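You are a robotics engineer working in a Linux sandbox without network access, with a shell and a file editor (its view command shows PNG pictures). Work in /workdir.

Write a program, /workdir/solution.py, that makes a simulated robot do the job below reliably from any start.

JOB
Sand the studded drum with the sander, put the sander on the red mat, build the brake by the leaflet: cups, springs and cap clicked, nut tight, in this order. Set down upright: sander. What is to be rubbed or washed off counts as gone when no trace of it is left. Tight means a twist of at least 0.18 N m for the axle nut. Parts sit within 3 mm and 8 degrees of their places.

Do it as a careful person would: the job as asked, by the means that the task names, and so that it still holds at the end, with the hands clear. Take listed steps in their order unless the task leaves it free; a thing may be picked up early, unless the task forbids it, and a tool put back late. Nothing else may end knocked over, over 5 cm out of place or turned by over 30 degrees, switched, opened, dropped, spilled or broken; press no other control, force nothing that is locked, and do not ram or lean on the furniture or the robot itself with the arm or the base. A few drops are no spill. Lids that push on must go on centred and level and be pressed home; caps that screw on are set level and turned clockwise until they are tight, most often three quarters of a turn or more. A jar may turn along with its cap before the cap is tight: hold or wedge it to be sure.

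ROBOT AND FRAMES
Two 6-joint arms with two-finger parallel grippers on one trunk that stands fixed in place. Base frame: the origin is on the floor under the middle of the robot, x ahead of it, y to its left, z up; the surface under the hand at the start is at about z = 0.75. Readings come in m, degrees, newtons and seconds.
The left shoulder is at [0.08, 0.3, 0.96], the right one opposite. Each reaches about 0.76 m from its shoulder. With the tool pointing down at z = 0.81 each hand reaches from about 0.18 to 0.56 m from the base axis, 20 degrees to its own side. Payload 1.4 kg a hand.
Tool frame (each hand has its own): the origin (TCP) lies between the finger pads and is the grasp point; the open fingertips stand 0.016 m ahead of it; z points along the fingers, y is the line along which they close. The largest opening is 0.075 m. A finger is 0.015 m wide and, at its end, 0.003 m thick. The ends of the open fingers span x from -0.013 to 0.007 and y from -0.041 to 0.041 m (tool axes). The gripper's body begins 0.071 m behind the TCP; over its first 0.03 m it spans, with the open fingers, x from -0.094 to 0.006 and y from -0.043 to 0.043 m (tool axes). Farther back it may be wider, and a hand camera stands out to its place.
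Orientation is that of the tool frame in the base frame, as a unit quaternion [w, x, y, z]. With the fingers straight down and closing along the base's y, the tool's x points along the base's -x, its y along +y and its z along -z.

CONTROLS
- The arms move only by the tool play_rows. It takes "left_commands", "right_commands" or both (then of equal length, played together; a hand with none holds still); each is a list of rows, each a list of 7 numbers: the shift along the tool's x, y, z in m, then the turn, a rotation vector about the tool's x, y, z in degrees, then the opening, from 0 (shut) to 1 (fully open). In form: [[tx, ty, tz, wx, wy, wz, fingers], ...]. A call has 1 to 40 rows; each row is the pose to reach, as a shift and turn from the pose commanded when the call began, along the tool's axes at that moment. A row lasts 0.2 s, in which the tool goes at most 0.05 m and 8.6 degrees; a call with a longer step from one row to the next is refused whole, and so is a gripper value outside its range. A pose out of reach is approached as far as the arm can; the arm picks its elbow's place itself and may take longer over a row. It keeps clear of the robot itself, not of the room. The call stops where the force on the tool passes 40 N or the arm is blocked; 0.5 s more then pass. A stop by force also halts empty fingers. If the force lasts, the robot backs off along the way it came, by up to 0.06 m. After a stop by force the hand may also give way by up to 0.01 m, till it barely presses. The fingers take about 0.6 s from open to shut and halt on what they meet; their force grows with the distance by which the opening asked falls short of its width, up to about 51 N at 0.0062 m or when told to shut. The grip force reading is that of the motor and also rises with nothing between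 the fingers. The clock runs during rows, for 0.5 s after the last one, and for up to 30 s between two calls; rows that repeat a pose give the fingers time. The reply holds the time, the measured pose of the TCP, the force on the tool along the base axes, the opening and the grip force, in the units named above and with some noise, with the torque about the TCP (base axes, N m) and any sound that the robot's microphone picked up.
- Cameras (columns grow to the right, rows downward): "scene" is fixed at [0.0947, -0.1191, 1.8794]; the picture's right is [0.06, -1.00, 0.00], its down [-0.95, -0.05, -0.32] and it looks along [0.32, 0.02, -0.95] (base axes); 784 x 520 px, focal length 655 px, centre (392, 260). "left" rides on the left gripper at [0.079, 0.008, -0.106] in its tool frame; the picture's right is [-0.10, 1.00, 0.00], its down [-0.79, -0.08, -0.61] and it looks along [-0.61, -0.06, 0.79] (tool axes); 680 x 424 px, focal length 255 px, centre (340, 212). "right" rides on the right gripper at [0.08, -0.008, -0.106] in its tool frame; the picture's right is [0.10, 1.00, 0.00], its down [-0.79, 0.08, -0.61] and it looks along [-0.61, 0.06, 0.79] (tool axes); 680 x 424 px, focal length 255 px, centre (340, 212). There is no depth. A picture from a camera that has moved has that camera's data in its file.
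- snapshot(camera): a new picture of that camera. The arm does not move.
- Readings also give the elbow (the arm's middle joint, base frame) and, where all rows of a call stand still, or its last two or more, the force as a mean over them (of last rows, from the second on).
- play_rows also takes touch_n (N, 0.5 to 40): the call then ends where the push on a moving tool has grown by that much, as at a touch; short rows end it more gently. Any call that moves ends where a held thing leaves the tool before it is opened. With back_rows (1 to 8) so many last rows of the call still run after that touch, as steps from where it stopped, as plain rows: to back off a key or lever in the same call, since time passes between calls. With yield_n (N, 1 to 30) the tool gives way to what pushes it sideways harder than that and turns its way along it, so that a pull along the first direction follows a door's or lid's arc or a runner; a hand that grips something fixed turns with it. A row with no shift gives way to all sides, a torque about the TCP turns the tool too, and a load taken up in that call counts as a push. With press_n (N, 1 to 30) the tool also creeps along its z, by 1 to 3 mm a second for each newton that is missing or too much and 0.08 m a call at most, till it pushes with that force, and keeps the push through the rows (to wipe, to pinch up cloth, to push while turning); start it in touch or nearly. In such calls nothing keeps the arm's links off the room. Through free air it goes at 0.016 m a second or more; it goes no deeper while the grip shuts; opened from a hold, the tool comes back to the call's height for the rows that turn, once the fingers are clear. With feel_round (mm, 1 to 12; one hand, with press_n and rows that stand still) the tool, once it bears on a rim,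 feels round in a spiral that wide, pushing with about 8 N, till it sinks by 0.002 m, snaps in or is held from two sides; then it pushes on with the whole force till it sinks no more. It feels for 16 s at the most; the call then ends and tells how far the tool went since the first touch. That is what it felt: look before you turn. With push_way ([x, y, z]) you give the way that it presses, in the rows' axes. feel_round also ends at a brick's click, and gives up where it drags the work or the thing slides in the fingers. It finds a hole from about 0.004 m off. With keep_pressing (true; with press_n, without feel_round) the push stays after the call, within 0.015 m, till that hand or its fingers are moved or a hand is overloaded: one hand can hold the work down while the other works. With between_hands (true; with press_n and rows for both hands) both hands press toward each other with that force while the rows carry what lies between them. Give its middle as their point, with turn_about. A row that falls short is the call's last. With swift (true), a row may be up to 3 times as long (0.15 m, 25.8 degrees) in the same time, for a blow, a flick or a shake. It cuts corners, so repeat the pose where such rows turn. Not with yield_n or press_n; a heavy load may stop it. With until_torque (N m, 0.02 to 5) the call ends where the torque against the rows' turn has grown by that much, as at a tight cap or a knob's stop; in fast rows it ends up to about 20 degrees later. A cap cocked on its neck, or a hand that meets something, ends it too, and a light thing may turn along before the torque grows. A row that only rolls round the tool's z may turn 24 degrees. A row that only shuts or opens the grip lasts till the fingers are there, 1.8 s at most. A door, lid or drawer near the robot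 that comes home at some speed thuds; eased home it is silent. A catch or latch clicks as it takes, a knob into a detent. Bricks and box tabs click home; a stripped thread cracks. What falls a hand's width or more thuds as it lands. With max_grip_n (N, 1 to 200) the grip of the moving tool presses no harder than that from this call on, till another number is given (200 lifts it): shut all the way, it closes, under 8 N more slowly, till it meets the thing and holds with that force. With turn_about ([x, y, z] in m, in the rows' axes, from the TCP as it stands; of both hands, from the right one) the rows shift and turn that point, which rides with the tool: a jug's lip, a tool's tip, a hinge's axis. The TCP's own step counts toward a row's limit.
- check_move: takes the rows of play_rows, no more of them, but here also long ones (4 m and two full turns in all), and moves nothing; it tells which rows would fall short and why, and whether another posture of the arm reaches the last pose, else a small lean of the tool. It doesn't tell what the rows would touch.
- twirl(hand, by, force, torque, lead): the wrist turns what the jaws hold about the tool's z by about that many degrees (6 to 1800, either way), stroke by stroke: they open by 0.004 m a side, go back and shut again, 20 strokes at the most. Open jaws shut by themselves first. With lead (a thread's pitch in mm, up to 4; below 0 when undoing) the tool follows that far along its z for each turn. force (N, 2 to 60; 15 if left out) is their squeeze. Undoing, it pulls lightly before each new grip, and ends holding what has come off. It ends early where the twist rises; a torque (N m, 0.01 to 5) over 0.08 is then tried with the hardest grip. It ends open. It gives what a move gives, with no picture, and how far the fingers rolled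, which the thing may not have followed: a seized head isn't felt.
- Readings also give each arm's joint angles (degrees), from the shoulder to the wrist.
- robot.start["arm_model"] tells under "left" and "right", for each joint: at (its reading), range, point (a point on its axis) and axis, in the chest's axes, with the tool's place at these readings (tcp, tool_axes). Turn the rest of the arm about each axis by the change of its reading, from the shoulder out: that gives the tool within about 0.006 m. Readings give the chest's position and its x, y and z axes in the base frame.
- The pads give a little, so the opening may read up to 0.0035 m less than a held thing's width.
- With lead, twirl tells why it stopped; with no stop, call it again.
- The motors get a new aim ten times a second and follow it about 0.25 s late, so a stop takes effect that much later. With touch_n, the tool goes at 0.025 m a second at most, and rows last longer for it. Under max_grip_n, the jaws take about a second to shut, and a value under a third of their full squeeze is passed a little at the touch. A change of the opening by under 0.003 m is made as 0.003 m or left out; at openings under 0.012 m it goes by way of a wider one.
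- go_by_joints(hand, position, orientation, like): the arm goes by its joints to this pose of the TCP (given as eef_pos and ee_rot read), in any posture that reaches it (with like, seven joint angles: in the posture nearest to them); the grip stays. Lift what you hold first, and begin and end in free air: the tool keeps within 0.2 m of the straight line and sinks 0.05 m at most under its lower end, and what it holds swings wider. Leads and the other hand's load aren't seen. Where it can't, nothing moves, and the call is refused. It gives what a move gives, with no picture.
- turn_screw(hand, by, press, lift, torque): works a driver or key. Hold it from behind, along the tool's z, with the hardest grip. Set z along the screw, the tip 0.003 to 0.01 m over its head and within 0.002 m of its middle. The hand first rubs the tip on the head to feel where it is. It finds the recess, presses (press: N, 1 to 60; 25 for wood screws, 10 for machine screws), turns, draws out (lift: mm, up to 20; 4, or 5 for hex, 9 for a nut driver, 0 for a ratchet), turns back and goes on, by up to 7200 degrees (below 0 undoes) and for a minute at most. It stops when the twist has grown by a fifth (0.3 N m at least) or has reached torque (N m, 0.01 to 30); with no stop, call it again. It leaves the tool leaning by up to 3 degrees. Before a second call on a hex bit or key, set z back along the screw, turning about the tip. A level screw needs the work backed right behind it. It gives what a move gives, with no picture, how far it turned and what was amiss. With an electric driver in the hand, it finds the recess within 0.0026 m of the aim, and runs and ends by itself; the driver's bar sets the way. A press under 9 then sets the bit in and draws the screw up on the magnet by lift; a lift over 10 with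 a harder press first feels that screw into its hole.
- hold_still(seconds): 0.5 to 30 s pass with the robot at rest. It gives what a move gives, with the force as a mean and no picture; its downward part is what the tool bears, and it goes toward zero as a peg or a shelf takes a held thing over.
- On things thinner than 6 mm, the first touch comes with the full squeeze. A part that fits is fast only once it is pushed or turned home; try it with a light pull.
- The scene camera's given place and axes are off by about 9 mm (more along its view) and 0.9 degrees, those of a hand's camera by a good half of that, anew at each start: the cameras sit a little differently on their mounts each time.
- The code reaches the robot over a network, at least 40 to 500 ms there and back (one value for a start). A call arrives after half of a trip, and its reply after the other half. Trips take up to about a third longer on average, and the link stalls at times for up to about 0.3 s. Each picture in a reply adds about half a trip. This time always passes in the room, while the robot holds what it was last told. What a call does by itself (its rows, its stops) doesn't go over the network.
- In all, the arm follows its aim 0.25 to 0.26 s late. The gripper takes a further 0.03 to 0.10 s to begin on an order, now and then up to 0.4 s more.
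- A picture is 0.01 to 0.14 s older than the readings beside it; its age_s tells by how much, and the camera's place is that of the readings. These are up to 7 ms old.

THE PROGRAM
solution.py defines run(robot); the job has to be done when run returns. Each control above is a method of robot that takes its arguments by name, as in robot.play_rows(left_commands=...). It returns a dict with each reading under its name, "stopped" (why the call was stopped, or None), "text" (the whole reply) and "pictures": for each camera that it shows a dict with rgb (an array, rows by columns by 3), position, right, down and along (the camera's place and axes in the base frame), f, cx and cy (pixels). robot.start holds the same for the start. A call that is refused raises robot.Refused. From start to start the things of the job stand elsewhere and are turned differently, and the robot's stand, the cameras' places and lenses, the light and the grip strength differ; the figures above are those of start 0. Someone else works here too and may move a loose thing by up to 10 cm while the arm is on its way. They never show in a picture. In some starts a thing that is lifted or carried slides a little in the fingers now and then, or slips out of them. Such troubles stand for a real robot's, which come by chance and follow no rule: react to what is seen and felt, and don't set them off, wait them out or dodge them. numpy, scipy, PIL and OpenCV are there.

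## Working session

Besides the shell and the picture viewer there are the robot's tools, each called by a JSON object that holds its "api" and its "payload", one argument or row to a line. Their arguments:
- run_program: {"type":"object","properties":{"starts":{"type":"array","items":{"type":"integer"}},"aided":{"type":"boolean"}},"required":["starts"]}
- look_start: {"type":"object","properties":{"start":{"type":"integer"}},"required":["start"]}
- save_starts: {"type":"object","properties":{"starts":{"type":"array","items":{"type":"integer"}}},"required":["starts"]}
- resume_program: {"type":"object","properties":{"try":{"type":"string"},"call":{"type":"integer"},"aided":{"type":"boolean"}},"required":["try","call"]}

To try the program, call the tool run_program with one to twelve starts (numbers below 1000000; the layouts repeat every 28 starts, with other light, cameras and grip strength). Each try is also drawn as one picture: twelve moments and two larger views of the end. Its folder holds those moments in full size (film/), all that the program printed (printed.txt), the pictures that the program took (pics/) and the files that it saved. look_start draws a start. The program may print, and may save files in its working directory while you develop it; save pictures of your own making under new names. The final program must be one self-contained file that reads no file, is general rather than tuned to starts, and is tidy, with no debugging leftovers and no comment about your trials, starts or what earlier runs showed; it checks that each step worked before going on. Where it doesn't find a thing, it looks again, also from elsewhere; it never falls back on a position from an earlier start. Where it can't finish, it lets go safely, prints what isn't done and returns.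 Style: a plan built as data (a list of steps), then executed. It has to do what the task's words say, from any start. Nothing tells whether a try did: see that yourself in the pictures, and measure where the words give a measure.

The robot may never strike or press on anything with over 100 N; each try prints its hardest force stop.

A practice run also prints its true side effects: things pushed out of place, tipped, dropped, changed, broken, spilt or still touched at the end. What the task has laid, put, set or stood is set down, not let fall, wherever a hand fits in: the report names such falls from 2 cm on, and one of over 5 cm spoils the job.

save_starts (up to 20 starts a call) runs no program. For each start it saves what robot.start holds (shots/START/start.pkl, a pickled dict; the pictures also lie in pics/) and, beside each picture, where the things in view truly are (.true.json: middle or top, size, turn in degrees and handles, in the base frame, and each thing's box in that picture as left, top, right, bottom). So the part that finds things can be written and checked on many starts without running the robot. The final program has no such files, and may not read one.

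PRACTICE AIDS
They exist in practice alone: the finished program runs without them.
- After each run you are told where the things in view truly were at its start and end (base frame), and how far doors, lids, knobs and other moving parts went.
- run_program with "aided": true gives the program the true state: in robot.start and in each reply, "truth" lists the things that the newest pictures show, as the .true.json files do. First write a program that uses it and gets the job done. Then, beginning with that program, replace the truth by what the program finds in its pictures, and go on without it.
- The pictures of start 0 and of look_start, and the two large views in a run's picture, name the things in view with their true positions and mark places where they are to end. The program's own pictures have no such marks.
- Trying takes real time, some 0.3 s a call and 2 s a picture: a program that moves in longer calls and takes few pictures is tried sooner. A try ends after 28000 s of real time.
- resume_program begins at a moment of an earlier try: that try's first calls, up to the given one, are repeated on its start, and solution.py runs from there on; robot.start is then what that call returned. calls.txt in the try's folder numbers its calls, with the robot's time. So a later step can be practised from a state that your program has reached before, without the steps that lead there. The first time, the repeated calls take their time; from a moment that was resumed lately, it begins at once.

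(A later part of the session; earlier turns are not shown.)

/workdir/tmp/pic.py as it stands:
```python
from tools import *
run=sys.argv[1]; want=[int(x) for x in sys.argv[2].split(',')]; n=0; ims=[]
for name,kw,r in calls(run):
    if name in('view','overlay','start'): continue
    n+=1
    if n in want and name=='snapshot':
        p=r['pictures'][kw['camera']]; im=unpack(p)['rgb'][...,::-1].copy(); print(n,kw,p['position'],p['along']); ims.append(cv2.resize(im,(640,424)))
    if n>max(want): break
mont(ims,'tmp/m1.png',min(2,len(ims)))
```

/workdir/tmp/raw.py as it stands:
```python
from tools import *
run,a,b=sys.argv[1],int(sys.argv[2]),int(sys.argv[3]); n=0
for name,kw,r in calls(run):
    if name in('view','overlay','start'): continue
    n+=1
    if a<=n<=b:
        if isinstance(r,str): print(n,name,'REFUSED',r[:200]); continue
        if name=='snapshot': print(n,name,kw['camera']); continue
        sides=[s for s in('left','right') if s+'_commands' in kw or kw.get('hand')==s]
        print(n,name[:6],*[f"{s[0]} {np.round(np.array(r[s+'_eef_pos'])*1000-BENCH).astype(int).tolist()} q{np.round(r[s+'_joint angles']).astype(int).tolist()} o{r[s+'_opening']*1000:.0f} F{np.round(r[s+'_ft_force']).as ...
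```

{"api": "resume_program", "payload": {
  "try": "075_start111",
  "call": 162,
  "aided": true
}}

```text
start 111: the program ran to its end; ended at 564 s after 28 calls; force stops 0; side effects: none; picture: runs/077_start111/film.png
truly, at the start (base frame, m): sander middle [0.392, -0.074, 0.768], turned 44.0 degrees; studded drum middle [0.579, -0.204, 0.798], turned -42.0 degrees; red mat top [0.41, -0.22, 0.755], turned -90.0 degrees; wheel cylinder middle [0.405, 0.217, 0.763], turned 103.0 degrees; relined shoe middle [0.468, 0.487, 0.764], turned 94.0 degrees; wheel bearing middle [0.356, 0.509, 0.756], turned 106.0 degrees; relined shoe middle [0.484, 0.395, 0.764], turned -92.0 degrees; wheel bearing middle [0.437, 0.009, 0.756], turned 73.0 degrees; spacer tube middle [0.634, -0.003, 0.772], turned 22.0 degrees; axle washer middle [0.415, 0.085, 0.763], turned -90.0 degrees; hold-down cup middle [0.445, 0.307, 0.756], turned -9.0 degrees; hold-down cup middle [0.407, 0.293, 0.756], turned 12.0 degrees; return spring middle [0.497, 0.23, 0.754], turned -106.0 degrees; return spring middle [0.705, 0.288, 0.754], turned 70.0 degrees; axle nut middle [0.368, 0.041, 0.756], turned 58.0 degrees; dust cap middle [0.616, 0.403, 0.765], turned 104.0 degrees
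truly, at the end (base frame, m): sander middle [0.407, -0.221, 0.773], turned 103.0 degrees; studded drum middle [0.595, -0.208, 0.798], turned -42.0 degrees; red mat top [0.41, -0.22, 0.755], turned -90.0 degrees; wheel cylinder middle [0.651, 0.12, 0.809], turned 90.0 degrees; relined shoe middle [0.468, 0.487, 0.764], turned 94.0 degrees; wheel bearing middle [0.356, 0.509, 0.756], turned 106.0 degrees; relined shoe middle [0.484, 0.395, 0.764], turned -92.0 degrees; wheel bearing middle [0.437, 0.009, 0.756], turned 73.0 degrees; spacer tube middle [0.634, -0.003, 0.772], turned 22.0 degrees; axle washer middle [0.415, 0.085, 0.763], turned -90.0 degrees; hold-down cup middle [0.445, 0.307, 0.756], turned -9.0 degrees; return spring middle [0.497, 0.23, 0.754], turned -106.0 degrees; return spring middle [0.705, 0.288, 0.754], turned 70.0 degrees; axle nut middle [0.368, 0.041, 0.756], turned 58.0 degrees; dust cap middle [0.616, 0.403, 0.765], turned 104.0 degrees; cork-lined disc middle [0.505, -0.57, 0.819], turned 0.0 degrees
```

```bash
cd /workdir; tmp/lg 076_109 0 400 "tug|FAILED|route|END|down|took|HEARD|roll" 150 | cut -c1-150; tmp/lg 077_111 0 300 "slant|sink|FAILED|route|END|took|HEARD|sits" 150
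```

```text
[11] took spring left off [-0.1 -1.7 -1 0.2 -0.1 0.1] opening 0.0 [-5 -0.8 7.8]
[11] tug [-33.6 43.5 0 ] 0
[14] FAILED click the far spring in the spring was out of reach and has been drawn nearer fit:3107 insert:3052 fetch:1851 tug:1758
[22] roll 72 2.0 -1.3 T[548,442,4]/15/72
[28] roll 156 2.3 -1.3 T[548,442,4]/15/72
[28] roll 114 1.2 -0.7 T[548,442,4]/15/72
[50] roll 120 1.1 0.4 T[548,442,4]/15/72
[50] roll 144 2.2 0.9 T[548,442,4]/15/72
[56] FAILED click the far spring in the spring is nowhere to be seen find_again:2882
[56] END failed 8 the spring is nowhere to be seen
[0] route cylinder 4.0 8 l40@[404 218 0]:2.4 l40@[651 121 46]:1.7
[9] took cylinder left off [-3.5 1.4 0.4 -0.5 -1.1 0.1] opening 20.9 [-2.5 -0.1 2.2]
[11] route cylinder 5.5 8 l0@[405 218 33]:3.8 l0@[651 121 46]:1.7
[11] slant 0.5 [-8.4 -1.1 0.2]
[23] sink [0 0.] 3.0 [0.4 -0.9 -1.3] [-0.4 -0.1 -0.1] [-3.2 1 5.6] T[650,120,59]/90/5 
[27] sits [0.2 -0.9 0.2] 0.2 T[651,120,59]/90/0
[28] END ok
```

```bash
cd /workdir && python tmp/raw.py 076_start109 8 19; tmp/lg 076_109 0 22 "look|choose" 100; python tmp/pic.py 076_start109 4,18,20,26
```

```text
8 play_r l [705, 351, 27] q[-3, 66, 0, 62, 2, 99, 9] o7 F[1, 0, 1]  
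9 play_r l [704, 352, 29] q[-3, 66, 0, 62, 3, 99, 8] o7 F[2, 0, 0]  
10 play_r l [704, 352, 26] q[-3, 66, 0, 62, 3, 99, 9] o7 F[-2, -1, 5]  
11 play_r l [703, 354, 25] q[-3, 66, 0, 62, 3, 99, 9] o0 F[-5, -1, 8]  
12 play_r l [676, 386, 28] q[-7, 59, 0, 76, -6, 94, 5] o0 F[5, -1, 1]  
13 play_r l [677, 385, 30] q[-7, 59, 0, 76, -6, 94, 6] o0 F[2, 0, -2]  
14 play_r l [678, 385, 30] q[-7, 59, 0, 76, -6, 93, 5] o9 F[0, 0, -1]  
15 play_r l [678, 385, 30] q[-7, 59, 0, 76, -6, 93, 5] o9 F[-2, -2, 0]  
16 play_r l [676, 386, 65] q[-7, 55, 0, 74, 0, 93, 5] o9 F[4, 0, -2]  
17 play_r l [626, 390, 135] q[-4, 59, 0, 41, 54, 97, -38] o10 F[5, 0, 1]  
18 snapshot left
19 play_r l [591, 428, 160] q[-18, 42, 0, 68, 36, 80, 21] o10 F[-1, 0, 0]  
[0] choose 2.2 left 149.0
[2] look l spring:0.77/153 f0.82 s1.8 
[4] look l spring:0.77/152 f0.82 s2.2 
[18] look l plate:0.70/207 f0.77 s4.5 
[20] look l plate:0.00/0 f0.77 s0.8 
[22] look s plate:0.62/615 f0.62 s0.4 
4 {'camera': 'left'} [0.57 0.33 0.8 ] [ 0.98  0.19 -0.03]
18 {'camera': 'left'} [0.52 0.42 0.96] [ 0.79 -0.27 -0.56]
20 {'camera': 'left'} [0.47 0.39 0.96] [ 0.89  0.32 -0.33]
26 {'camera': 'left'} [0.56 0.42 0.93] [ 0.7   0.69 -0.19]
```

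View /workdir/tmp/m1.png

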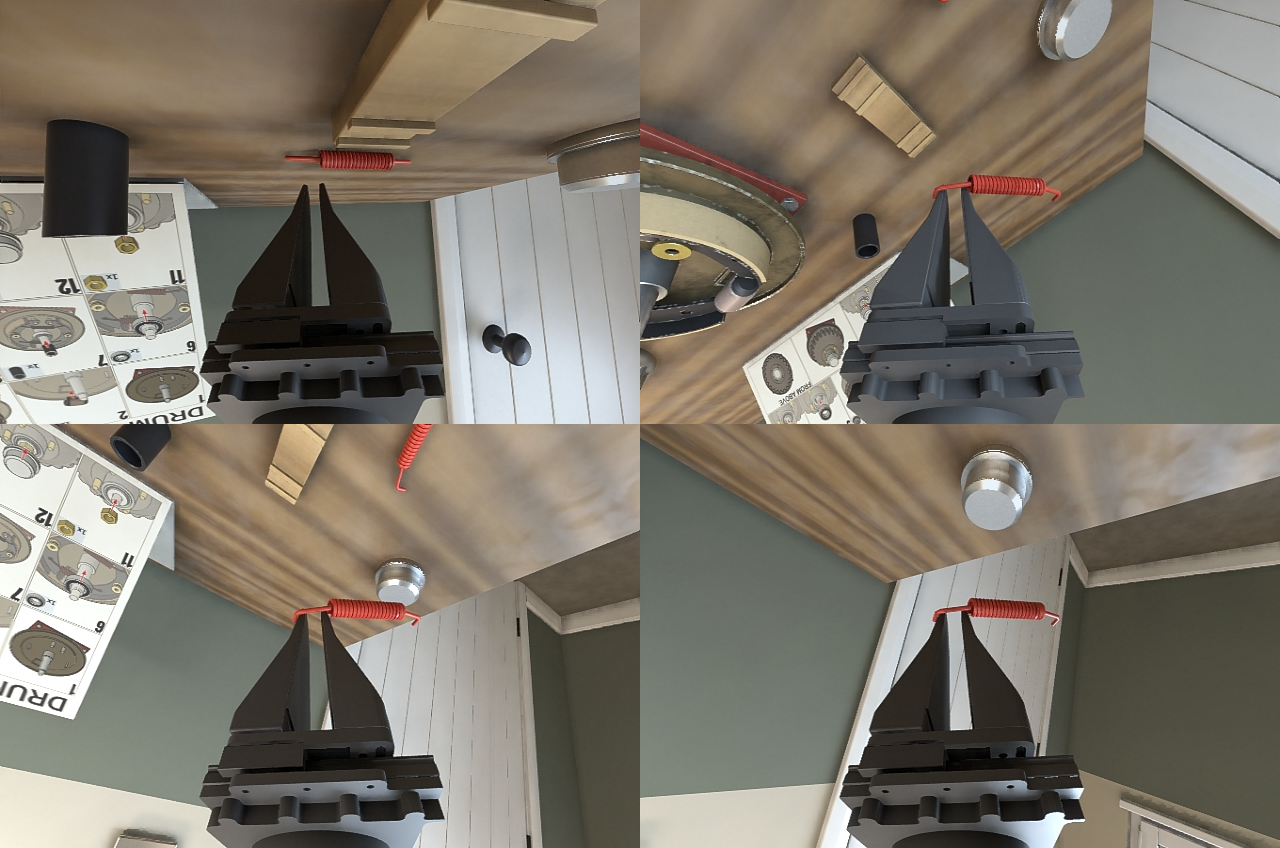

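```bash
cd /workdir; wc -l src/*.py; cat src/l_moves.py
```

```text
   130 src/a_base.py
   139 src/b_shape.py
   146 src/c_fit.py
    73 src/d_kin.py
    41 src/dev0.py
    25 src/dev1.py
   146 src/e_belief.py
    68 src/f_parts.py
   319 src/g_hand.py
   160 src/h_room.py
   149 src/i_kinds.py
   185 src/j_cell.py
   151 src/k_route.py
   441 src/l_moves.py
   104 src/m_sand.py
   285 src/n_drum.py
    79 src/o_nut.py
   192 src/p_find.py
   210 src/q_survey.py
   281 src/r_job.py
  3324 total
# ---------------------------------------------------------------------------------------------
# Taking, setting down, fitting and pressing.
# ---------------------------------------------------------------------------------------------

GRIP_POINT = np.array([0.0, 0.0, 11.0])
RESTING, JUST_SEATED, ASTRAY = np.array([[2, 2, 0.3, 0.1, 0.1, 3], [1, 1, 1.5, 1.5, 1.5, 1.5], [5, 5, 4, 7, 7, 7]])   # doubts
SPRING_REACH = 612.0   # farther from the shoulder, the arm is too unsteady to lift a spring


def distance_from(hand, thing):
    return np.hypot(*(thing.pose[:3, 3] - shoulder(hand.side))[:2])


def close_on(cell, thing, hand, grasp, source):
    """Brings the jaws round a thing, which counts as lying at a pose, and shuts them; gives how far off they are."""
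    thing.base = thing.base @ inv(thing.pose) @ source
    jaws = min(grasp.width + thing.kind.spare, FULL_OPENING)

    def at(back):
        return backed(thing.pose @ grasp.pose, back)

    def look(reach):
        if not cell.look(hand, [thing], reach):
            raise Lost(thing)
        if thing.kind is SPRING and twist(thing.pose, source) > 22:
            raise Failed("the spring has rolled over")

    cell.travel(hand, cell.room(hand).clear_of(at(0), 50), min(jaws + 20, FULL_OPENING))
    look(24)
    hand.go(at(24), 12, jaws)
    look(8)
    hand.settle(at(22), GRIP_POINT, (2.0, 4), 3)
    hand.go(at(0), 6)
    if hand.settle(at(0), GRIP_POINT, (1.8, 1.2)) > 5:
        hand.shunned.append(at(0))
        raise Failed(f"something is in the way at the {thing.kind.name}")
    if finger_height(at(0), jaws) < (3.2 if thing.kind is SPRING else 2):
        hand.bears, hand.push = GRIP_POINT, -3 * UP
        hand.follow([hand.joints_for(shift(z=-2) @ at(0))] * 2)
    hand.play([hand.aim], 0)
    hand.push = np.zeros(3)
    LOG("took", thing.kind.name, hand.side, "off", pose_step(inv(hand.pose) @ at(0)), "opening", hand.opening, hand.force)
    return pose_step(inv(hand.pose) @ at(0))


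def grip(cell, thing, leg):
    hand, grasp = leg.hand, leg.grasp
    off = close_on(cell, thing, hand, grasp, leg.source)
    if not -5 < hand.opening - grasp.width < 3:
        hand.shunned.append(hand.pose)
        hand.play([hand.aim], grasp.width + thing.kind.spare)
        raise Lost(thing)
    hand.held, hand.grasp = thing, grasp
    pivot = shift(*GRIP_POINT) @ ry(angle_of(*(way_back(hand.pose) @ hand.pose[:3, :3])[[2, 0]]))
    rolled = shift(z=BARREL_HEIGHT) @ rx(grasp.roll) @ shift(z=-BARREL_HEIGHT)
    tilt = 1.7 if len(thing.kind.turns) >= 6 else 3.0
    thing.put(step_pose(off * [1, 0, 1, 0, 1, 0]) @ inv(grasp.pose) @ rolled, [1.5, 0.6, 1.5, tilt, tilt, 1.5], hand, pivot)


def way_to_draw(cell, thing, hand, pose):
    """The clear shift along the bench that best brings a thing nearer to a hand, or round an obstacle; None if there is none."""
    room, inward = cell.room(hand, [thing]), unit((shoulder(hand.side) - thing.pose[:3, 3]) * [1, 1, 0])
    points = np.r_[apply(thing.pose, thing.kind.points[::20]), apply(pose, finger_points(20)[::5])]
    ways = np.array([length * apply(rz(aside), inward) for aside in range(-80, 81, 20) for length in (55, 40, 25, 15)])

    def gains(start):
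        gaps = room.gap(points + start + np.linspace(6 * unit(ways), ways, 6)[:, :, None], far=8).min(0)
        reached = ~np.isnan(room.joints(np.array([shift(*start + way) @ pose for way in ways]))).any(1)
        return np.where(reached & (gaps > 2.5), ways @ inward + 3 * gaps, -np.inf)

    totals = [gain + 0.6 * gains(way).max(initial=0) if gain > -np.inf else gain for way, gain in zip(ways, gains(np.zeros(3)))]
    return ways[np.argmax(totals)] if max(totals) > 45 else None


def tug(cell, thing):
    """Pinches what the fingertips can reach of a far thing, and draws it nearer along the bench; returns if it cannot."""
    for _ in range(4):
        hold = best_hold(cell, thing, thing.kind.tugs, thing.kind.spare)
        if not hold:
            return
        hand, grasp, source = hold
        way = way_to_draw(cell, thing, hand, source @ grasp.pose)
        if way is None:
            hand.shunned.append(source @ grasp.pose)
            continue
        close_on(cell, thing, hand, grasp, source)
        LOG("tug", way, grasp.width)
        hand.push = -2 * UP * (finger_height(hand.pose, hand.opening) < 3)
        hand.go(shift(*way) @ hand.pose, 6)
        let_go(hand, thing.kind.spare + 10)
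        thing.put(shift(*way) @ thing.pose, RESTING)
        raise Lost(thing, "was out of reach and has been drawn nearer")


def height_on_spindle(cell, thing):
    """How high up the spindle a thing is; infinite if it is elsewhere."""
    place = apply(inv(cell.plate.pose), thing.pose[:3, 3])
    return place[2] if np.hypot(*place[:2]) < 12 else np.inf


def threaded(cell, thing):
    return height_on_spindle(cell, thing) < SHOULDER_TOP - 4


def take(cell, thing, leg):
    hand = leg.hand
    grip(cell, thing, leg)
    hand.weight, hand.bears = thing.kind.weight, apply(thing.base, thing.kind.middle)
    if not threaded(cell, thing):
        hand.go(cell.room(hand).raised(hand.pose, hand.pose[2, 3] + 35), 12)
    cell.look(hand, [thing])


def let_go(hand, spare):
    hand.weight, hand.held = 0.0, None
    hand.relax()
    hand.play([hand.aim], hand.opening + spare)


def tool_for(hand, pose):
    """The pose of the tool at which what it holds is at a pose."""
    return pose @ inv(hand.held.pose) @ hand.pose


def within_reach(cell, hand, pose, heights, point=(0, 0, 0)):
    """A pose for a held thing, turned about a point of it as far as its slant in the hand and the arm's reach ask."""
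    room, slant = cell.room(hand), pose_step(hand.grasp.pose @ inv(hand.pose) @ hand.held.pose)[3:]
    for share in (0, 0.25, 0.5, 0.75, 1):
        turned = pose @ shift(*point) @ turn(share * slant) @ inv(shift(*point))
        if not np.isnan(room.joints(np.array([tool_for(hand, shift(z=height) @ turned) for height in heights]))).any():
            if share: LOG("slant", share, slant)
            return turned
    return pose


def set_down(cell, hand, pose):
    thing = hand.held
    for floor in (other for other in cell.things if other.kind in (MAT, BEARING) and not other.holder):
        if np.linalg.norm((floor.pose - pose)[:2, 3]) < 15:
            place = inv(floor.pose) @ pose
            cell.travel(hand, cell.room(hand).raised(tool_for(hand, shift(z=25) @ pose), tool_for(hand, shift(z=55) @ pose)[2, 3]))
            if not cell.look(hand, [floor], 24):
                raise Lost(floor)
            pose = shift(*(floor.pose @ place - pose)[:2, 3]) @ pose
    held = within_reach(cell, hand, pose, (0, 25))
    cell.travel(hand, tool_for(hand, shift(z=25) @ held))
    cell.look(hand, [thing])
    hand.go(tool_for(hand, shift(z=5) @ held), 8)
    hand.settle(tool_for(hand, shift(z=4) @ held), GRIP_POINT, (2, 2), 3)
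    hand.push = -1.5 * UP
    hand.go(tool_for(hand, shift(z=-1) @ held), 3)
    miss = (thing.pose - pose)[:3, 3]
    LOG("down", miss, hand.force)
    let_go(hand, thing.kind.spare)
    thing.put(shift(*miss[:2]) @ pose, RESTING + (thing.kind is SPRING) * np.array([0, 0, 0.5, 3, 3, 0]))
    cell.back_off(hand, 35)
    if not cell.look(hand, [thing], 16):
        raise Lost(thing)


def unload(cell, hand):
    """Lays down a thing that hangs so badly in the hand that it cannot be set down as it should stand."""
    thing, room = hand.held, cell.room(hand)
    middle = apply(inv(hand.pose) @ thing.pose, thing.kind.middle)
    poses, costs = [], []
    for (place, cost), yaw, pitch, roll in itertools.product(open_places(cell, thing), (-30, 0, 30), PITCHES, range(-90, 91, 45)):
        pose = tool_pose([0, 0, 0], heading(place - shoulder(hand.side)) + yaw, pitch, roll)
        lowest = apply(pose, np.r_[room.load, finger_points(hand.opening + thing.kind.spare)])[:, 2].min()
        poses.append(shift(*(place - apply(pose, middle))[:2], -lowest) @ pose)
        costs.append(cost + apply(poses[-1], middle)[2] / 3)
    poses = np.array(poses)
    costs = costs + strain(room.joints(poses)) + np.where(room.free(shift(z=8) @ poses, hand.opening) > 5, 0, np.inf)
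    if costs.min() == np.inf:
        raise Failed(f"there is no room for the {thing.kind.name}")
    cell.travel(hand, shift(z=30) @ poses[costs.argmin()])
    hand.go(poses[costs.argmin()], 4)
    let_go(hand, thing.kind.spare)
    thing.put(thing.pose, ASTRAY)
    raise Lost(thing, "hung badly in the hand and has been laid down")


def fetch(cell, thing, goals, rise=0.0):
    """Takes a thing so that it can be brought to one of some poses; gives that last leg."""
    if thing.kind is SPRING and not thing.holder and min(distance_from(hand, thing) for hand in cell.hands) > SPRING_REACH:
        tug(cell, thing)
    for count in range(10):
        leg = route(cell, thing, goals, rise, max(4.5 - 0.7 * count, 0.5))
        if not leg and thing.holder in cell.hands:
            unload(cell, thing.holder)
        elif not leg:
            tug(cell, thing)
            raise Lost(thing, "is out of reach")
        elif leg.hand.held is not thing:
            take(cell, thing, leg)
        elif leg.final:
            return leg
        else:
            set_down(cell, leg.hand, leg.target)
    raise Failed(f"no good hold on the {thing.kind.name}")


def put_aside(cell, thing, goal=None):
    """Sets a thing down on an open part of the bench, if it can be, off the drum's way to a goal."""
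    drum, goal = cell.the(DRUM), apply(cell.plate.pose, [*LIFTING_AREA.mean(0), 0])[:2] if goal is None else goal
    spots = (bench_spots(cell, thing, lambda spot: drum.holder or path_gaps(drum, goal[None], spot[None, :2])[0] > 55)
             or bench_spots(cell, thing))
    spots = [spot for spot, _ in spots]
    if not spots:
        raise Failed(f"there is no room for the {thing.kind.name}")
    leg = fetch(cell, thing, (np.array(spots)[:, None] @ thing.kind.turns[::len(thing.kind.turns) // 12 + 1]).reshape(-1, 4, 4))
    set_down(cell, leg.hand, leg.target)


def stand_up(cell, thing):
    """Turns a thing that has tipped over most of the way back, and lets it settle on the bench."""
    leaning = shift(z=-apply(rx(-70), thing.kind.points)[:, 2].min()) @ rx(-70)
    spots = np.array([spot for spot, _ in bench_spots(cell, thing)]).reshape(-1, 4, 4)
    leg = fetch(cell, thing, spots @ leaning)
    set_down(cell, leg.hand, leg.target)
    raise Lost(thing, "had tipped over and has been set up again")


@dataclass(eq=False)
class Seat:
    """Where a part belongs, in the plate's frame."""
    kind: Kind
    poses: np.ndarray
    entry: float          # how far above that it meets its mate
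    clear: float = 20.0   # from how much higher it has to come straight down
    point: tuple = (0, 0, 0)   # the point of it that is steered
    bite: float = 3.8     # how far past its mate's edge it is surely in
    slack: float = 2.3    # how far above it may stop
    forces: tuple = ()    # with which it is pressed home
    clicks: bool = False
    spare: float = 5.0    # how far the jaws open to let it go
    captive: bool = False   # on the spindle, where it can only be too high
    doubt: float = 2.0    # about its place in the hand, along the line of sight

    @property
    def deep(self):
        return self.entry > 30


class Insertion:
    """Lowers a held thing to a depth above a pose on the plate."""

    taps, capture = 24, 1.1   # the most taps, and from how far off one of them goes in

    def __init__(self, cell, thing, seat, goal, depth=0.0):
        self.cell, self.thing, self.hand, self.seat, self.goal, self.depth = cell, thing, thing.holder, seat, goal, depth
        self.point, self.shallow = apply(goal, seat.point), seat.entry < depth + 6
        self.probe, self.misses = apply(thing.base, seat.point), []

    def at(self, height, aside=(0, 0), tilt=(0, 0)):
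        moved = shift(*self.point + [*aside, height]) @ turn([*tilt, 0]) @ shift(*-self.point)
        return tool_for(self.hand, self.cell.plate.pose @ moved @ self.goal)

    @property
    def off(self):
        return apply(inv(self.cell.plate.pose) @ self.thing.pose, self.seat.point) - self.point

    @property
    def down(self):
        return self.off[2] < self.depth + self.seat.slack

    @property
    def well_in(self):
        return self.off[2] < self.seat.entry - self.seat.bite

    def look(self):
        before = self.thing.pose
        self.cell.look(self.hand, [*self.cell.marks, self.thing])
        if twist(before, self.thing.pose) > 25:
            raise Failed(f"the {self.thing.kind.name} has turned in the hand")

    def hover(self, height, aside, tolerance, tries):
        point = apply(inv(self.hand.pose) @ self.thing.pose, self.seat.point)
        self.hand.settle(self.at(height, aside), point, tolerance, tries)

    def sink(self, aside, force=3.0, step=8.0):
        """Goes down by a short stretch; a hard push is let up again at once. Tells how far it got."""
        hand, before, aims = self.hand, self.off[2], []
        hand.bears = apply(inv(hand.pose) @ self.thing.pose, self.thing.kind.middle)
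        strengths = (force, force, force, 3, 3) if force > 3 else (3,) * 4 if hand.push.any() else (0, 0, 1.5, 3, 3)
        for share, strength in zip((0.4, 0.75, 1, 1, 1), strengths):
            hand.push = -strength * UP
            aims += hand.lead([hand.joints_for(self.at(max(before - share * step, self.depth - 2 - 2 * bool(self.depth)), aside))])
        trouble = hand.play(aims, swift=force > 3)
        LOG("sink", np.array(aside), force, self.off, pose_step(inv(self.cell.plate.pose) @ self.thing.pose @ inv(self.goal))[3:], hand.force, TT(self.thing), (trouble or "")[:40])
        return before - self.off[2]

    def approach(self):
        """Comes over the entry; gives the doubt that is left about its place, which is widest along the line of sight."""
        height = self.seat.entry + self.seat.clear
        self.cell.travel(self.hand, self.at(height))
        self.look()
        self.hand.go(self.at(height - 4), 8)
        self.hover(height - 8, (0, 0), (2, 4), 3)
        sight = unit((inv(self.cell.plate.pose) @ self.hand.eye)[:2, 3] - self.point[:2])
        return np.array([sight / self.seat.doubt, [sight[1] / 1.1, -sight[0] / 1.1]])

    def rise(self, height, aside):
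        self.hand.push = np.zeros(3)
        self.hand.go(self.at(height, aside), 8)

    def tap(self, aside, look):
        """Comes down till something stops it, or it is well in."""
        entry = self.seat.entry
        self.rise(entry + 5, aside)
        if look:
            self.look()
        self.hover(entry + 3.5, aside, (0.8, 2.5), 4)
        while self.sink(aside) > 2 and self.off[2] > max(entry - 4, self.depth + 2):
            pass

    def enter(self):
        """Taps about the entry, at the likeliest places first, till the thing goes in."""
        asides = np.mgrid[-6:6.1:0.5, -6:6.1:0.5].reshape(2, -1).T
        chances = np.exp(-0.5 * np.square(asides @ self.approach().T).sum(1))
        if self.depth and self.shallow:
            self.tap(-4 * unit(self.point[:2] + [0.1, 0]), True)
            if self.went_in():
                return
        for attempt in range(self.taps):
            aim = asides[chances.argmax()]
            self.tap(aim, attempt % 4 == 0)
            if np.linalg.norm(self.off[:2] - aim) > 12:
                break
            if self.went_in():
                return
            for place, sureness in ((self.off[:2], 0.7), (aim, 0.25)):
                chances *= 1 - sureness * np.exp(-np.square((asides - place) / self.capture).sum(1))
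        raise Failed(f"the {self.thing.kind.name} does not go in")

    def went_in(self):
        """The camera's depth is rough, so a tap is also compared with those that have missed."""
        if self.well_in or not (self.shallow or self.seat.deep):
            return self.well_in
        level, mouth = apply(forward(self.hand.side, self.hand.joints), self.probe)[2], self.seat.entry + 1.5 * self.seat.deep
        LOG("level", level, np.array(self.misses))
        if self.misses and level < np.median(self.misses) - 1.4 and self.off[2] < mouth:
            if self.seat.deep:   # it has wedged
                self.sink(self.off[:2], 8.0)
            if self.down or self.well_in:
                return True
        if self.off[2] < mouth + 2.5:
            self.misses.append(level)
        return False

    def slide(self):
        """Follows the mate down, pushing as hard as the fit asks."""
        force, moved_at = 3.0, 3.0
        while force < 36:
            gain = self.sink(self.off[:2] * 0.6, force, 12.0)
            if gain > 1.5:
                moved_at = force
            if gain < 5:
                if self.off[2] < self.depth + 7 and gain <= 1.5 and force > moved_at:
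                    self.look()
                    if self.down:
                        return
                force += 3
        raise Failed(f"the {self.thing.kind.name} is stuck")

    def run(self):
        try:
            if not threaded(self.cell, self.thing):
                self.enter()
            if not self.down and not self.shallow:
                self.slide()
            if self.thing.kind is SPRING:   # its hooks have play in their holes
                self.hover(self.off[2], (0, 0), (1.3, 3), 3)
        except (Lost, NoWay):
            raise
        except Failed:
            self.withdraw()
            raise

    def withdraw(self):
        """Draws the thing out; one that has jammed on the spindle is left there for a fresh grip."""
        self.hand.shunned.append(self.at(self.depth))
        if self.seat.deep and self.well_in:
            place = shift(z=self.off[2]) @ self.goal
            let_go(self.hand, self.seat.spare)
            return self.thing.put(place, JUST_SEATED + [0, 0, 3, 0, 0, 0], self.cell.plate)
        self.hand.relax()
        self.hand.go(self.cell.room(self.hand).raised(self.hand.pose, self.hand.pose[2, 3] + self.seat.entry + 20 - self.off[2]), 8)


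def stiff_way(side, joints, point, most=10.0):
    """The way to push down on a point: leaning towards the line from the wrist, which would give way otherwise."""
    line = point - link_poses(side, joints)[3][:3, 3]
    slant = np.radians(min(angle_of(-line[2], np.hypot(*line[:2])), most))
    return unit(line * [1, 1, 0]) * np.sin(slant) - UP * np.cos(slant)


def bear_down(hand, forces):
    """Pushes down and lets up again, ever harder, till something clicks."""
    start, clicks = hand.pose, hand.clicks
    way = stiff_way(hand.side, hand.joints, apply(forward(hand.side, hand.joints), hand.bears))
    for force in forces:
        sunk = min(apply(hand.pose, hand.bears)[2] - apply(start, hand.bears)[2], 0)
        joints, aims = hand.joints_for(shift(z=sunk) @ start), []
        for strength in (6, 6, force, force, force, force, 3):
            hand.push = strength * way
            aims += hand.lead([joints])
        trouble = hand.play(aims, swift=True)
        LOG("bear", force, (trouble or "")[:60], hand.force, apply(hand.pose, hand.bears) - apply(start, hand.bears))
        if hand.clicks > clicks or trouble:
            break
    hand.relax()


def press(cell, thing, home, forces):
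    """Presses a thing home with the fingertips of a hand, and gives that hand."""
    hold = best_hold(cell, thing, thing.kind.touches, 0)
    if not hold:
        raise Failed(f"no hand can get at the {thing.kind.name}")
    hand, touch, source = hold
    turned, clicks = inv(thing.pose) @ source, hand.clicks

    def at(height):
        """A round thing that sits cocked is pressed on its high side."""
        place, lever = thing.pose @ turned, thing.kind.points[:, 0].max() / 3 * (len(thing.kind.turns) > 6)
        return shift(z=height) @ place @ shift(lever * np.clip(12 * place[2, 0], -1, 1)) @ touch.pose

    cell.travel(hand, at(20), touch.width)
    cell.look(hand, [*cell.marks, thing])
    hand.go(at(5), 8)
    cell.look(hand, [*cell.marks, thing])
    hand.settle(at(4), TIP_EDGE, (0.9, 2))
    hand.bears, hand.push = TIP_EDGE, -2.5 * UP
    hand.follow([hand.joints_for(at(height)) for height in (2, 0, -1, -1)])
    LOG("on", apply(inv(thing.pose) @ hand.pose, TIP_EDGE))
    if thing.kind is SPRING and hand.clicks == clicks:   # it may lean on its hooks
        hand.settle(shift(*(home - thing.pose)[:2, 3] @ home[:2, 1] * home[:2, 1]) @ at(-1), TIP_EDGE, (1.3, 4), 3)
        LOG("centred", apply(inv(home) @ hand.pose, TIP_EDGE))
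    if hand.clicks == clicks:
        bear_down(hand, forces)
    cell.back_off(hand, 35)
    return hand
```

```bash
cd /workdir; cat src/r_job.py; cat tmp/run17.py; cat tmp/b
```

```text
# ---------------------------------------------------------------------------------------------
# The steps of the job. Each can be begun again after a mishap, and checks its own result.
# ---------------------------------------------------------------------------------------------


def sand_drum(cell):
    drum, rusty, tried = cell.the(DRUM), EIGHTHS, {angle: [] for angle in EIGHTHS}
    if cell.setbacks >= 2 or distance_from(nearer_hand(cell, drum), drum) > SANDING_REACH:
        empty_hands(cell)
        bring_drum_near(cell, drum)
    outward = heading(drum.pose[:3, 3] - shoulder(nearer_hand(cell, drum).side))
    hand = fetch(cell, cell.the(SANDER), shift(*drum.pose[:2, 3], 100) @ rz(outward) @ spins(4), 10).hand
    for _ in range(6):
        rusty = rusty_ones(cell, hand, drum, rusty)
        if not len(rusty):
            return
        for angle in rusty:
            with contextlib.suppress(NoWay):
                rub(cell, hand, drum, angle, tried[angle])
    raise Failed("some rust is left on the drum")


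def put_sander_on_mat(cell):
    sander, mat = cell.the(SANDER), cell.the(MAT)
    leg = fetch(cell, sander, mat.pose @ shift(z=5) @ spins(24))
    set_down(cell, leg.hand, leg.target)
    if np.linalg.norm((sander.pose - mat.pose)[:2, 3]) > 15:
        raise Failed("the sander is not on the mat")


def seated_pose(cell, seat):
    """Of a seat's poses, the one nearest to its thing."""
    return min(seat.poses, key=functools.partial(twist, inv(cell.plate.pose) @ cell.fitted[seat].pose))


def off_seat(cell, seat, pressed):
    """How far a fitted thing is from its seat, as a share of what is allowed; before it is pressed it may sit higher."""
    thing, pose = cell.fitted[seat], cell.plate.pose @ seated_pose(cell, seat)
    off = apply(thing.pose, thing.kind.middle) - apply(pose, thing.kind.middle)
    LOG("sits", off, lean(inv(pose) @ thing.pose), TT(thing))
    if seat.captive:
        return max(off[2], 0) / (4 if seat.deep else 2.9 if pressed else seat.entry + 4)
    tilt = lean(inv(pose) @ thing.pose) / (30 if thing.kind is SPRING else 8 if pressed else 15)
    return max(tilt, np.linalg.norm(off) / 2.9 if pressed else max(np.hypot(*off[:2]) / 3.5, abs(off[2]) / (seat.entry + 1)))


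def check_seat(cell, hand, seat, pressed=True):
    """Makes sure that a thing is in its seat; where one picture leaves doubt, others are taken from other sides."""
    thing = cell.fitted[seat]
    things = list(dict.fromkeys([*cell.marks, thing]))
    heights = np.arange(0, seat.entry + 1, 3) if seat.forces else ()
    if cell.look(hand, things, heights=heights) and off_seat(cell, seat, pressed) < (0.7 if pressed else 1):
        return
    thing.loosen([0, 0, 4, 0, 0, 0] if seat.captive else ASTRAY)
    sightings = 0
    for _, pose in itertools.islice(outlooks(cell, hand, apply(thing.pose, thing.kind.middle)), 3):
        with contextlib.suppress(NoWay):
            cell.travel(hand, pose)
            sightings += cell.look(hand, things, heights=heights)
    if sightings < 2 and seat.captive:
        return
    if sightings < 2 or off_seat(cell, seat, pressed) >= 1:
        del cell.fitted[seat]
        if sightings < 2:
            raise Lost(thing, "is not in its seat")
        if thing.kind is CYLINDER:
            put_aside(cell, thing)
        raise Failed(f"the {thing.kind.name} sat askew")


def insert(cell, seat, thing):
    """Brings a loose part to its seat and lets it go there; gives the hand that did it."""
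    leg = fetch(cell, thing, cell.plate.pose @ seat.poses, seat.entry + seat.clear)
    hand, goal, clicks = leg.hand, inv(cell.plate.pose) @ leg.target, leg.hand.clicks
    held = within_reach(cell, hand, leg.target, (leg.grasp.above, seat.entry + seat.clear), seat.point)
    Insertion(cell, thing, seat, inv(cell.plate.pose) @ held, leg.grasp.above).run()
    if seat.forces and hand.clicks == clicks and not (seat.clicks and leg.grasp.above):
        bear_down(hand, seat.forces[:3])
    if hand.clicks > clicks:
        cell.clicked.add(thing)
    height = (inv(cell.plate.pose @ goal) @ thing.pose)[2, 3]
    let_go(hand, seat.spare)
    cell.fitted[seat] = thing
    thing.put(goal, JUST_SEATED + [0, 0, max(height, 0), 5 * (seat.kind is SPRING), 0, 0], cell.plate)
    cell.back_off(hand, 40)
    return hand


def has_entered(cell, seat, thing):
    """Whether a thing is so far down the spindle that it needs no more than a press."""
    return height_on_spindle(cell, thing) - seat.poses[0, 2, 3] < (seat.entry - seat.bite if seat.forces else 2.5)


def press_home(cell, hand, seat):
    """Presses a thing till it clicks or, if it is not made to click, till it is seen to be home."""
    thing = cell.fitted[seat]
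    for count, allowed in enumerate((0, 0.55, 0.55, 0.7, 0.9)):
        if thing in cell.clicked:
            cell.look(hand, [*cell.marks, thing])
            return
        check_seat(cell, hand, seat, False)
        if not seat.clicks and off_seat(cell, seat, True) < allowed:
            return
        if count and seat.captive and not has_entered(cell, seat, thing):
            del cell.fitted[seat]
            break
        if count < 4:
            clicks = sum(each.clicks for each in cell.hands)
            hand = press(cell, thing, cell.plate.pose @ seated_pose(cell, seat), seat.forces)
            play = [0, 0, 1, 5 * (seat.kind is SPRING), 0, 0] if seat.clicks else [0, 0, 3, 2, 2, 0]
            thing.put(seated_pose(cell, seat), JUST_SEATED + play, cell.plate)
            if sum(each.clicks for each in cell.hands) > clicks:
                cell.clicked.add(thing)
    if seat.clicks:
        del cell.fitted[seat]
    raise Failed(f"the {thing.kind.name} does not go home")


def fit(cell, seat):
    hand = nearer_hand(cell, cell.plate)
    if seat not in cell.fitted:
        thing = min((thing for thing in cell.things if thing.kind is seat.kind and thing not in cell.fitted.values()),
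                    key=lambda thing: (not thing.holder, height_on_spindle(cell, thing), np.linalg.norm((thing.pose - cell.the(DRUM).pose)[:2, 3])))
        if seat.captive and thing.holder not in cell.hands and has_entered(cell, seat, thing):   # it has slipped in
            thing.put(seat.poses[0], JUST_SEATED, cell.plate)
            cell.fitted[seat] = thing
        else:
            hand = insert(cell, seat, thing)
    (press_home if seat.forces else check_seat)(cell, hand, seat)


def bring_drum_near(cell, drum):
    goal = lifting_place(cell, drum)
    for thing, gap in in_the_way(cell, drum, goal[None, :2, 3]).items():
        if gap[0] < 10 and movable(cell, thing):
            put_aside(cell, thing, goal[:2, 3])
    slide_drum(cell, drum, goal)


def fit_drum(cell, seat):
    drum = cell.the(DRUM)
    for _ in range(4):
        plan = carry_plan(cell, drum, drum.pose @ DRUM.turns, np.zeros(4))
        if plan:
            break
        bring_drum_near(cell, drum)
    else:
        raise Failed("the drum cannot be brought within reach of both hands")
    place, grasps, goal = plan
    goal = inv(cell.plate.pose) @ goal
    try:
        yoke = take_drum(cell, drum, place, grasps)
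        yoke.bear((5, 9, 11))
        yoke.settle(shift(z=25) @ yoke.place, (8, 6, 2), 10)
        Lowering(cell, drum, seat, goal).run()
        yoke.bear((7, 3, 0))
    except Failed:
        leave_drum(cell, drum, shift(*drum.pose[:2, 3]) @ rz(heading(drum.pose[:3, 0])), None, JUST_FOUND)
        raise
    turned = rz(heading((inv(cell.plate.pose @ goal) @ drum.pose)[:3, 0]))
    leave_drum(cell, drum, goal @ turned, cell.plate, [0.5, 0.5, 1.5, 0.3, 0.3, 3])
    cell.fitted[seat] = drum
    cell.look(cell.hands[0], [drum])
    check_seat(cell, cell.hands[1], seat)


def tighten_nut(cell):
    tighten(cell, cell.the(NUT))


# ---------------------------------------------------------------------------------------------
# The plan, and its execution.
# ---------------------------------------------------------------------------------------------

ANY_WAY, ACROSS = spins(24), rz([90, -90])
CLICK = {"forces": (14, 20, 25, 30), "clicks": True}


@dataclass
class Step:
    words: str
    action: object
    seat: Seat = None

    def do(self, cell):
        self.action(cell, *[self.seat] if self.seat else [])


PLAN = [
    Step("find the things", survey),
    Step("sand the drum", sand_drum),
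    Step("put the sander on the red mat", put_sander_on_mat),
    Step("set the wheel cylinder in its pocket", fit, Seat(CYLINDER, shift(POCKET, 0, DECK) @ ACROSS, 4.2, doubt=3.0)),
    *(Step(f"lay the {kind.name} on its pins", fit, Seat(kind, shift(z=SHOE_WEB)[None], 11, point=(0, side * HOLD_DOWN[1], 0)))
      for kind, side in ((RIGHT_SHOE, -1), (LEFT_SHOE, 1))),
    *(Step(f"click the {name} cup on", fit, Seat(CUP, shift(0, side * HOLD_DOWN[1], SHOE_WEB + 2.1) @ ANY_WAY, 7.8, slack=4, **CLICK))
      for name, side in (("right", -1), ("left", 1))),
    *(Step(f"click the {name} spring in", fit,
           Seat(SPRING, shift(side * SPRING_HOLE[0], 0, SHOE_WEB + 7.3) @ ACROSS, 7.5, point=(0, 0, -13), slack=4, **CLICK))
      for name, side in (("far", 1), ("near", -1))),
    Step("slide the inner bearing down the spindle", fit,
         Seat(BEARING, shift(z=COLLAR_TOP) @ ANY_WAY, SHOULDER_TOP - COLLAR_TOP, 32, captive=True)),
    Step("slide the spacer down the spindle", fit,
         Seat(SPACER, shift(z=COLLAR_TOP + 12) @ ANY_WAY, SHOULDER_TOP - COLLAR_TOP - 12, 32, captive=True)),
    Step("lower the drum over the shoes", fit_drum, Seat(DRUM, shift(z=DRUM_FOOT) @ ANY_WAY, 44, 85, (0, 0, 40), captive=True)),
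    Step("press the outer bearing into the hub", fit,
         Seat(BEARING, shift(z=127) @ ANY_WAY, 11.5, 32, bite=1.7, forces=(10, 18, 25, 29, 29), spare=8, captive=True)),
    Step("lay the washer on", fit, Seat(WASHER, shift(z=139) @ ANY_WAY, 17.4, 15, spare=8, captive=True)),
    Step("set the nut on the spindle", fit, Seat(NUT, shift(z=NUT_START) @ ANY_WAY, 5.4, spare=8)),
    Step("tighten the nut", tighten_nut),
    Step("click the cap on", fit, Seat(CAP, shift(z=133) @ ANY_WAY, 6, 35, spare=8, **CLICK)),
]
ATTEMPTS = 14


def free_hands(cell):
    for hand in cell.hands:
        if not hand.parked:
            hand.weight *= bool(hand.held)
            hand.relax()
            if not hand.held and hand.jaws == 0:
                hand.play([hand.aim], hand.opening + 10)
            cell.back_off(hand, 40 * (cell.room(hand).free(hand.pose[None], hand.opening)[0] < WAY_MARGIN))


def empty_hands(cell):
    for hand in cell.hands:
        if hand.held:
            put_aside(cell, hand.held)


def recover(cell, failure):
    """Frees the hands, finds what was lost, sets down what is held and sets up what has tipped over."""
    free_hands(cell)
    for thing in list(cell.lost):
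        find_again(cell, thing)
        cell.lost.remove(thing)
    if not isinstance(failure, Lost):
        empty_hands(cell)
    for thing in cell.things:
        if thing.kind in TIPPED:
            empty_hands(cell)
            stand_up(cell, thing)


def carry_out(cell, step):
    """Does a step, beginning it again after a mishap; raises Failed if it cannot be done."""
    failure = None
    for cell.setbacks in range(ATTEMPTS):
        try:
            if failure:
                recover(cell, failure)
            return step.do(cell)
        except Failed as error:
            failure = error
            print(f"{step.words}: {failure}")
            LOG("FAILED", step.words, failure, WHERE())
            if isinstance(failure, Hopeless):
                break
            if isinstance(failure, Lost):
                cell.lost.add(failure.thing)
    raise failure


def run(robot):
    cell = Cell(robot)
    for number, step in enumerate(PLAN):
        try:
            carry_out(cell, step)
        except Failed:
            with contextlib.suppress(Failed):
                free_hands(cell)
                empty_hands(cell)
            print("Not done:", "; ".join(step.words for step in PLAN[number:]))
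            break
    else:
        print("The job is done.")
    with contextlib.suppress(Failed):
        cell.park_all()
def check_found(cell,T):
    o=[]
    for th in cell.things:
        c=[(np.linalg.norm(apply(th.pose,K.middle)-apply(q,K.middle)),min(np.linalg.norm(pose_step(inv(th.pose@u)@q)[3:]) for u in K.turns)) for K,q in map(truth_pose,T) if K is th.kind]
        if c: d,a=min(c); o.append(f'{d:.0f}' if d<12 and a<15 else f'{th.kind.name}!{d:.0f}/{a:.0f}')
    W=truth_pose(next(t for t in T if t['name']=='axle washer'))[1]@rz(90)@shift(180,35,-12)
    LOG('CHECK',pose_step(inv(W)@cell.plate.pose)[[0,1,5]],*o)
def run(robot):
    import glob
    robot=start_dev(robot); T=list(robot.truth or []); V0=View.__init__
    def wrapped(f):
        def g(s): p=f(s); T.extend(robot.truth or []); return p
        return g
    Hand.snapshot=wrapped(Hand.snapshot); Watcher.snapshot=wrapped(Watcher.snapshot)
    def vi(s,p,eye,hiders,doubt=.5): V0(s,p,eye,hiders,doubt); robot.note('view',dict(eye=eye,hiders=hiders.astype(np.float32),doubt=doubt))
    View.__init__=vi
    if robot.start['clock']>0:
        def gap(c):
            r=max((h.reply for h in c.hands),key=lambda r:r['clock']); return sum(np.abs(np.subtract(r[k],robot.start[k])).sum() for k in ('left_eef_pos','right_eef_pos'))+abs(r['clock']-robot.start['clock'])/300
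        cell,n=min(((load_state(robot,glob.glob(f'/workdir/runs/{a}*/state_{n}.pkl')[0]),n) for a,n in RESUME),key=lambda c:gap(c[0])); _DBG['n']=n; LOG('resumed',n,f'{gap(cell):.3f}')
    else: cell=Cell(robot); cell.step=0
    try:
        for k in range(cell.step,UPTO+1 if UPTO>=0 else cell.step-UPTO):
            LOG('STEP',k,PLAN[k].words,'t',cell.hands[0].reply['clock'] if hasattr(cell.hands[0],'reply') else 0,'cpu',_time.process_time())
            carry_out(cell,PLAN[k]); cell.step=k+1; save_state(cell,f'before {k+1}')
            if k==0 and T: check_found(cell,T)
        cell.park_all(); LOG('END ok')
    except Failed as e: LOG('END failed',k,e)
    except Exception: LOG('END crash',_tb.format_exc()[-900:])
#!/bin/bash
# tmp/b upto [run n]...
cd /workdir; U=$1; shift; R=""; while [ -n "$2" ]; do R="$R('$1',$2),"; shift; shift; done; echo "UPTO=$U; RESUME=[$R]" > tmp/par.py; tmp/build.sh tmp/run17.py tmp/par.py; python tmp/final.py tmp/fin.py; python tmp/lint.py tmp/fin.py
```

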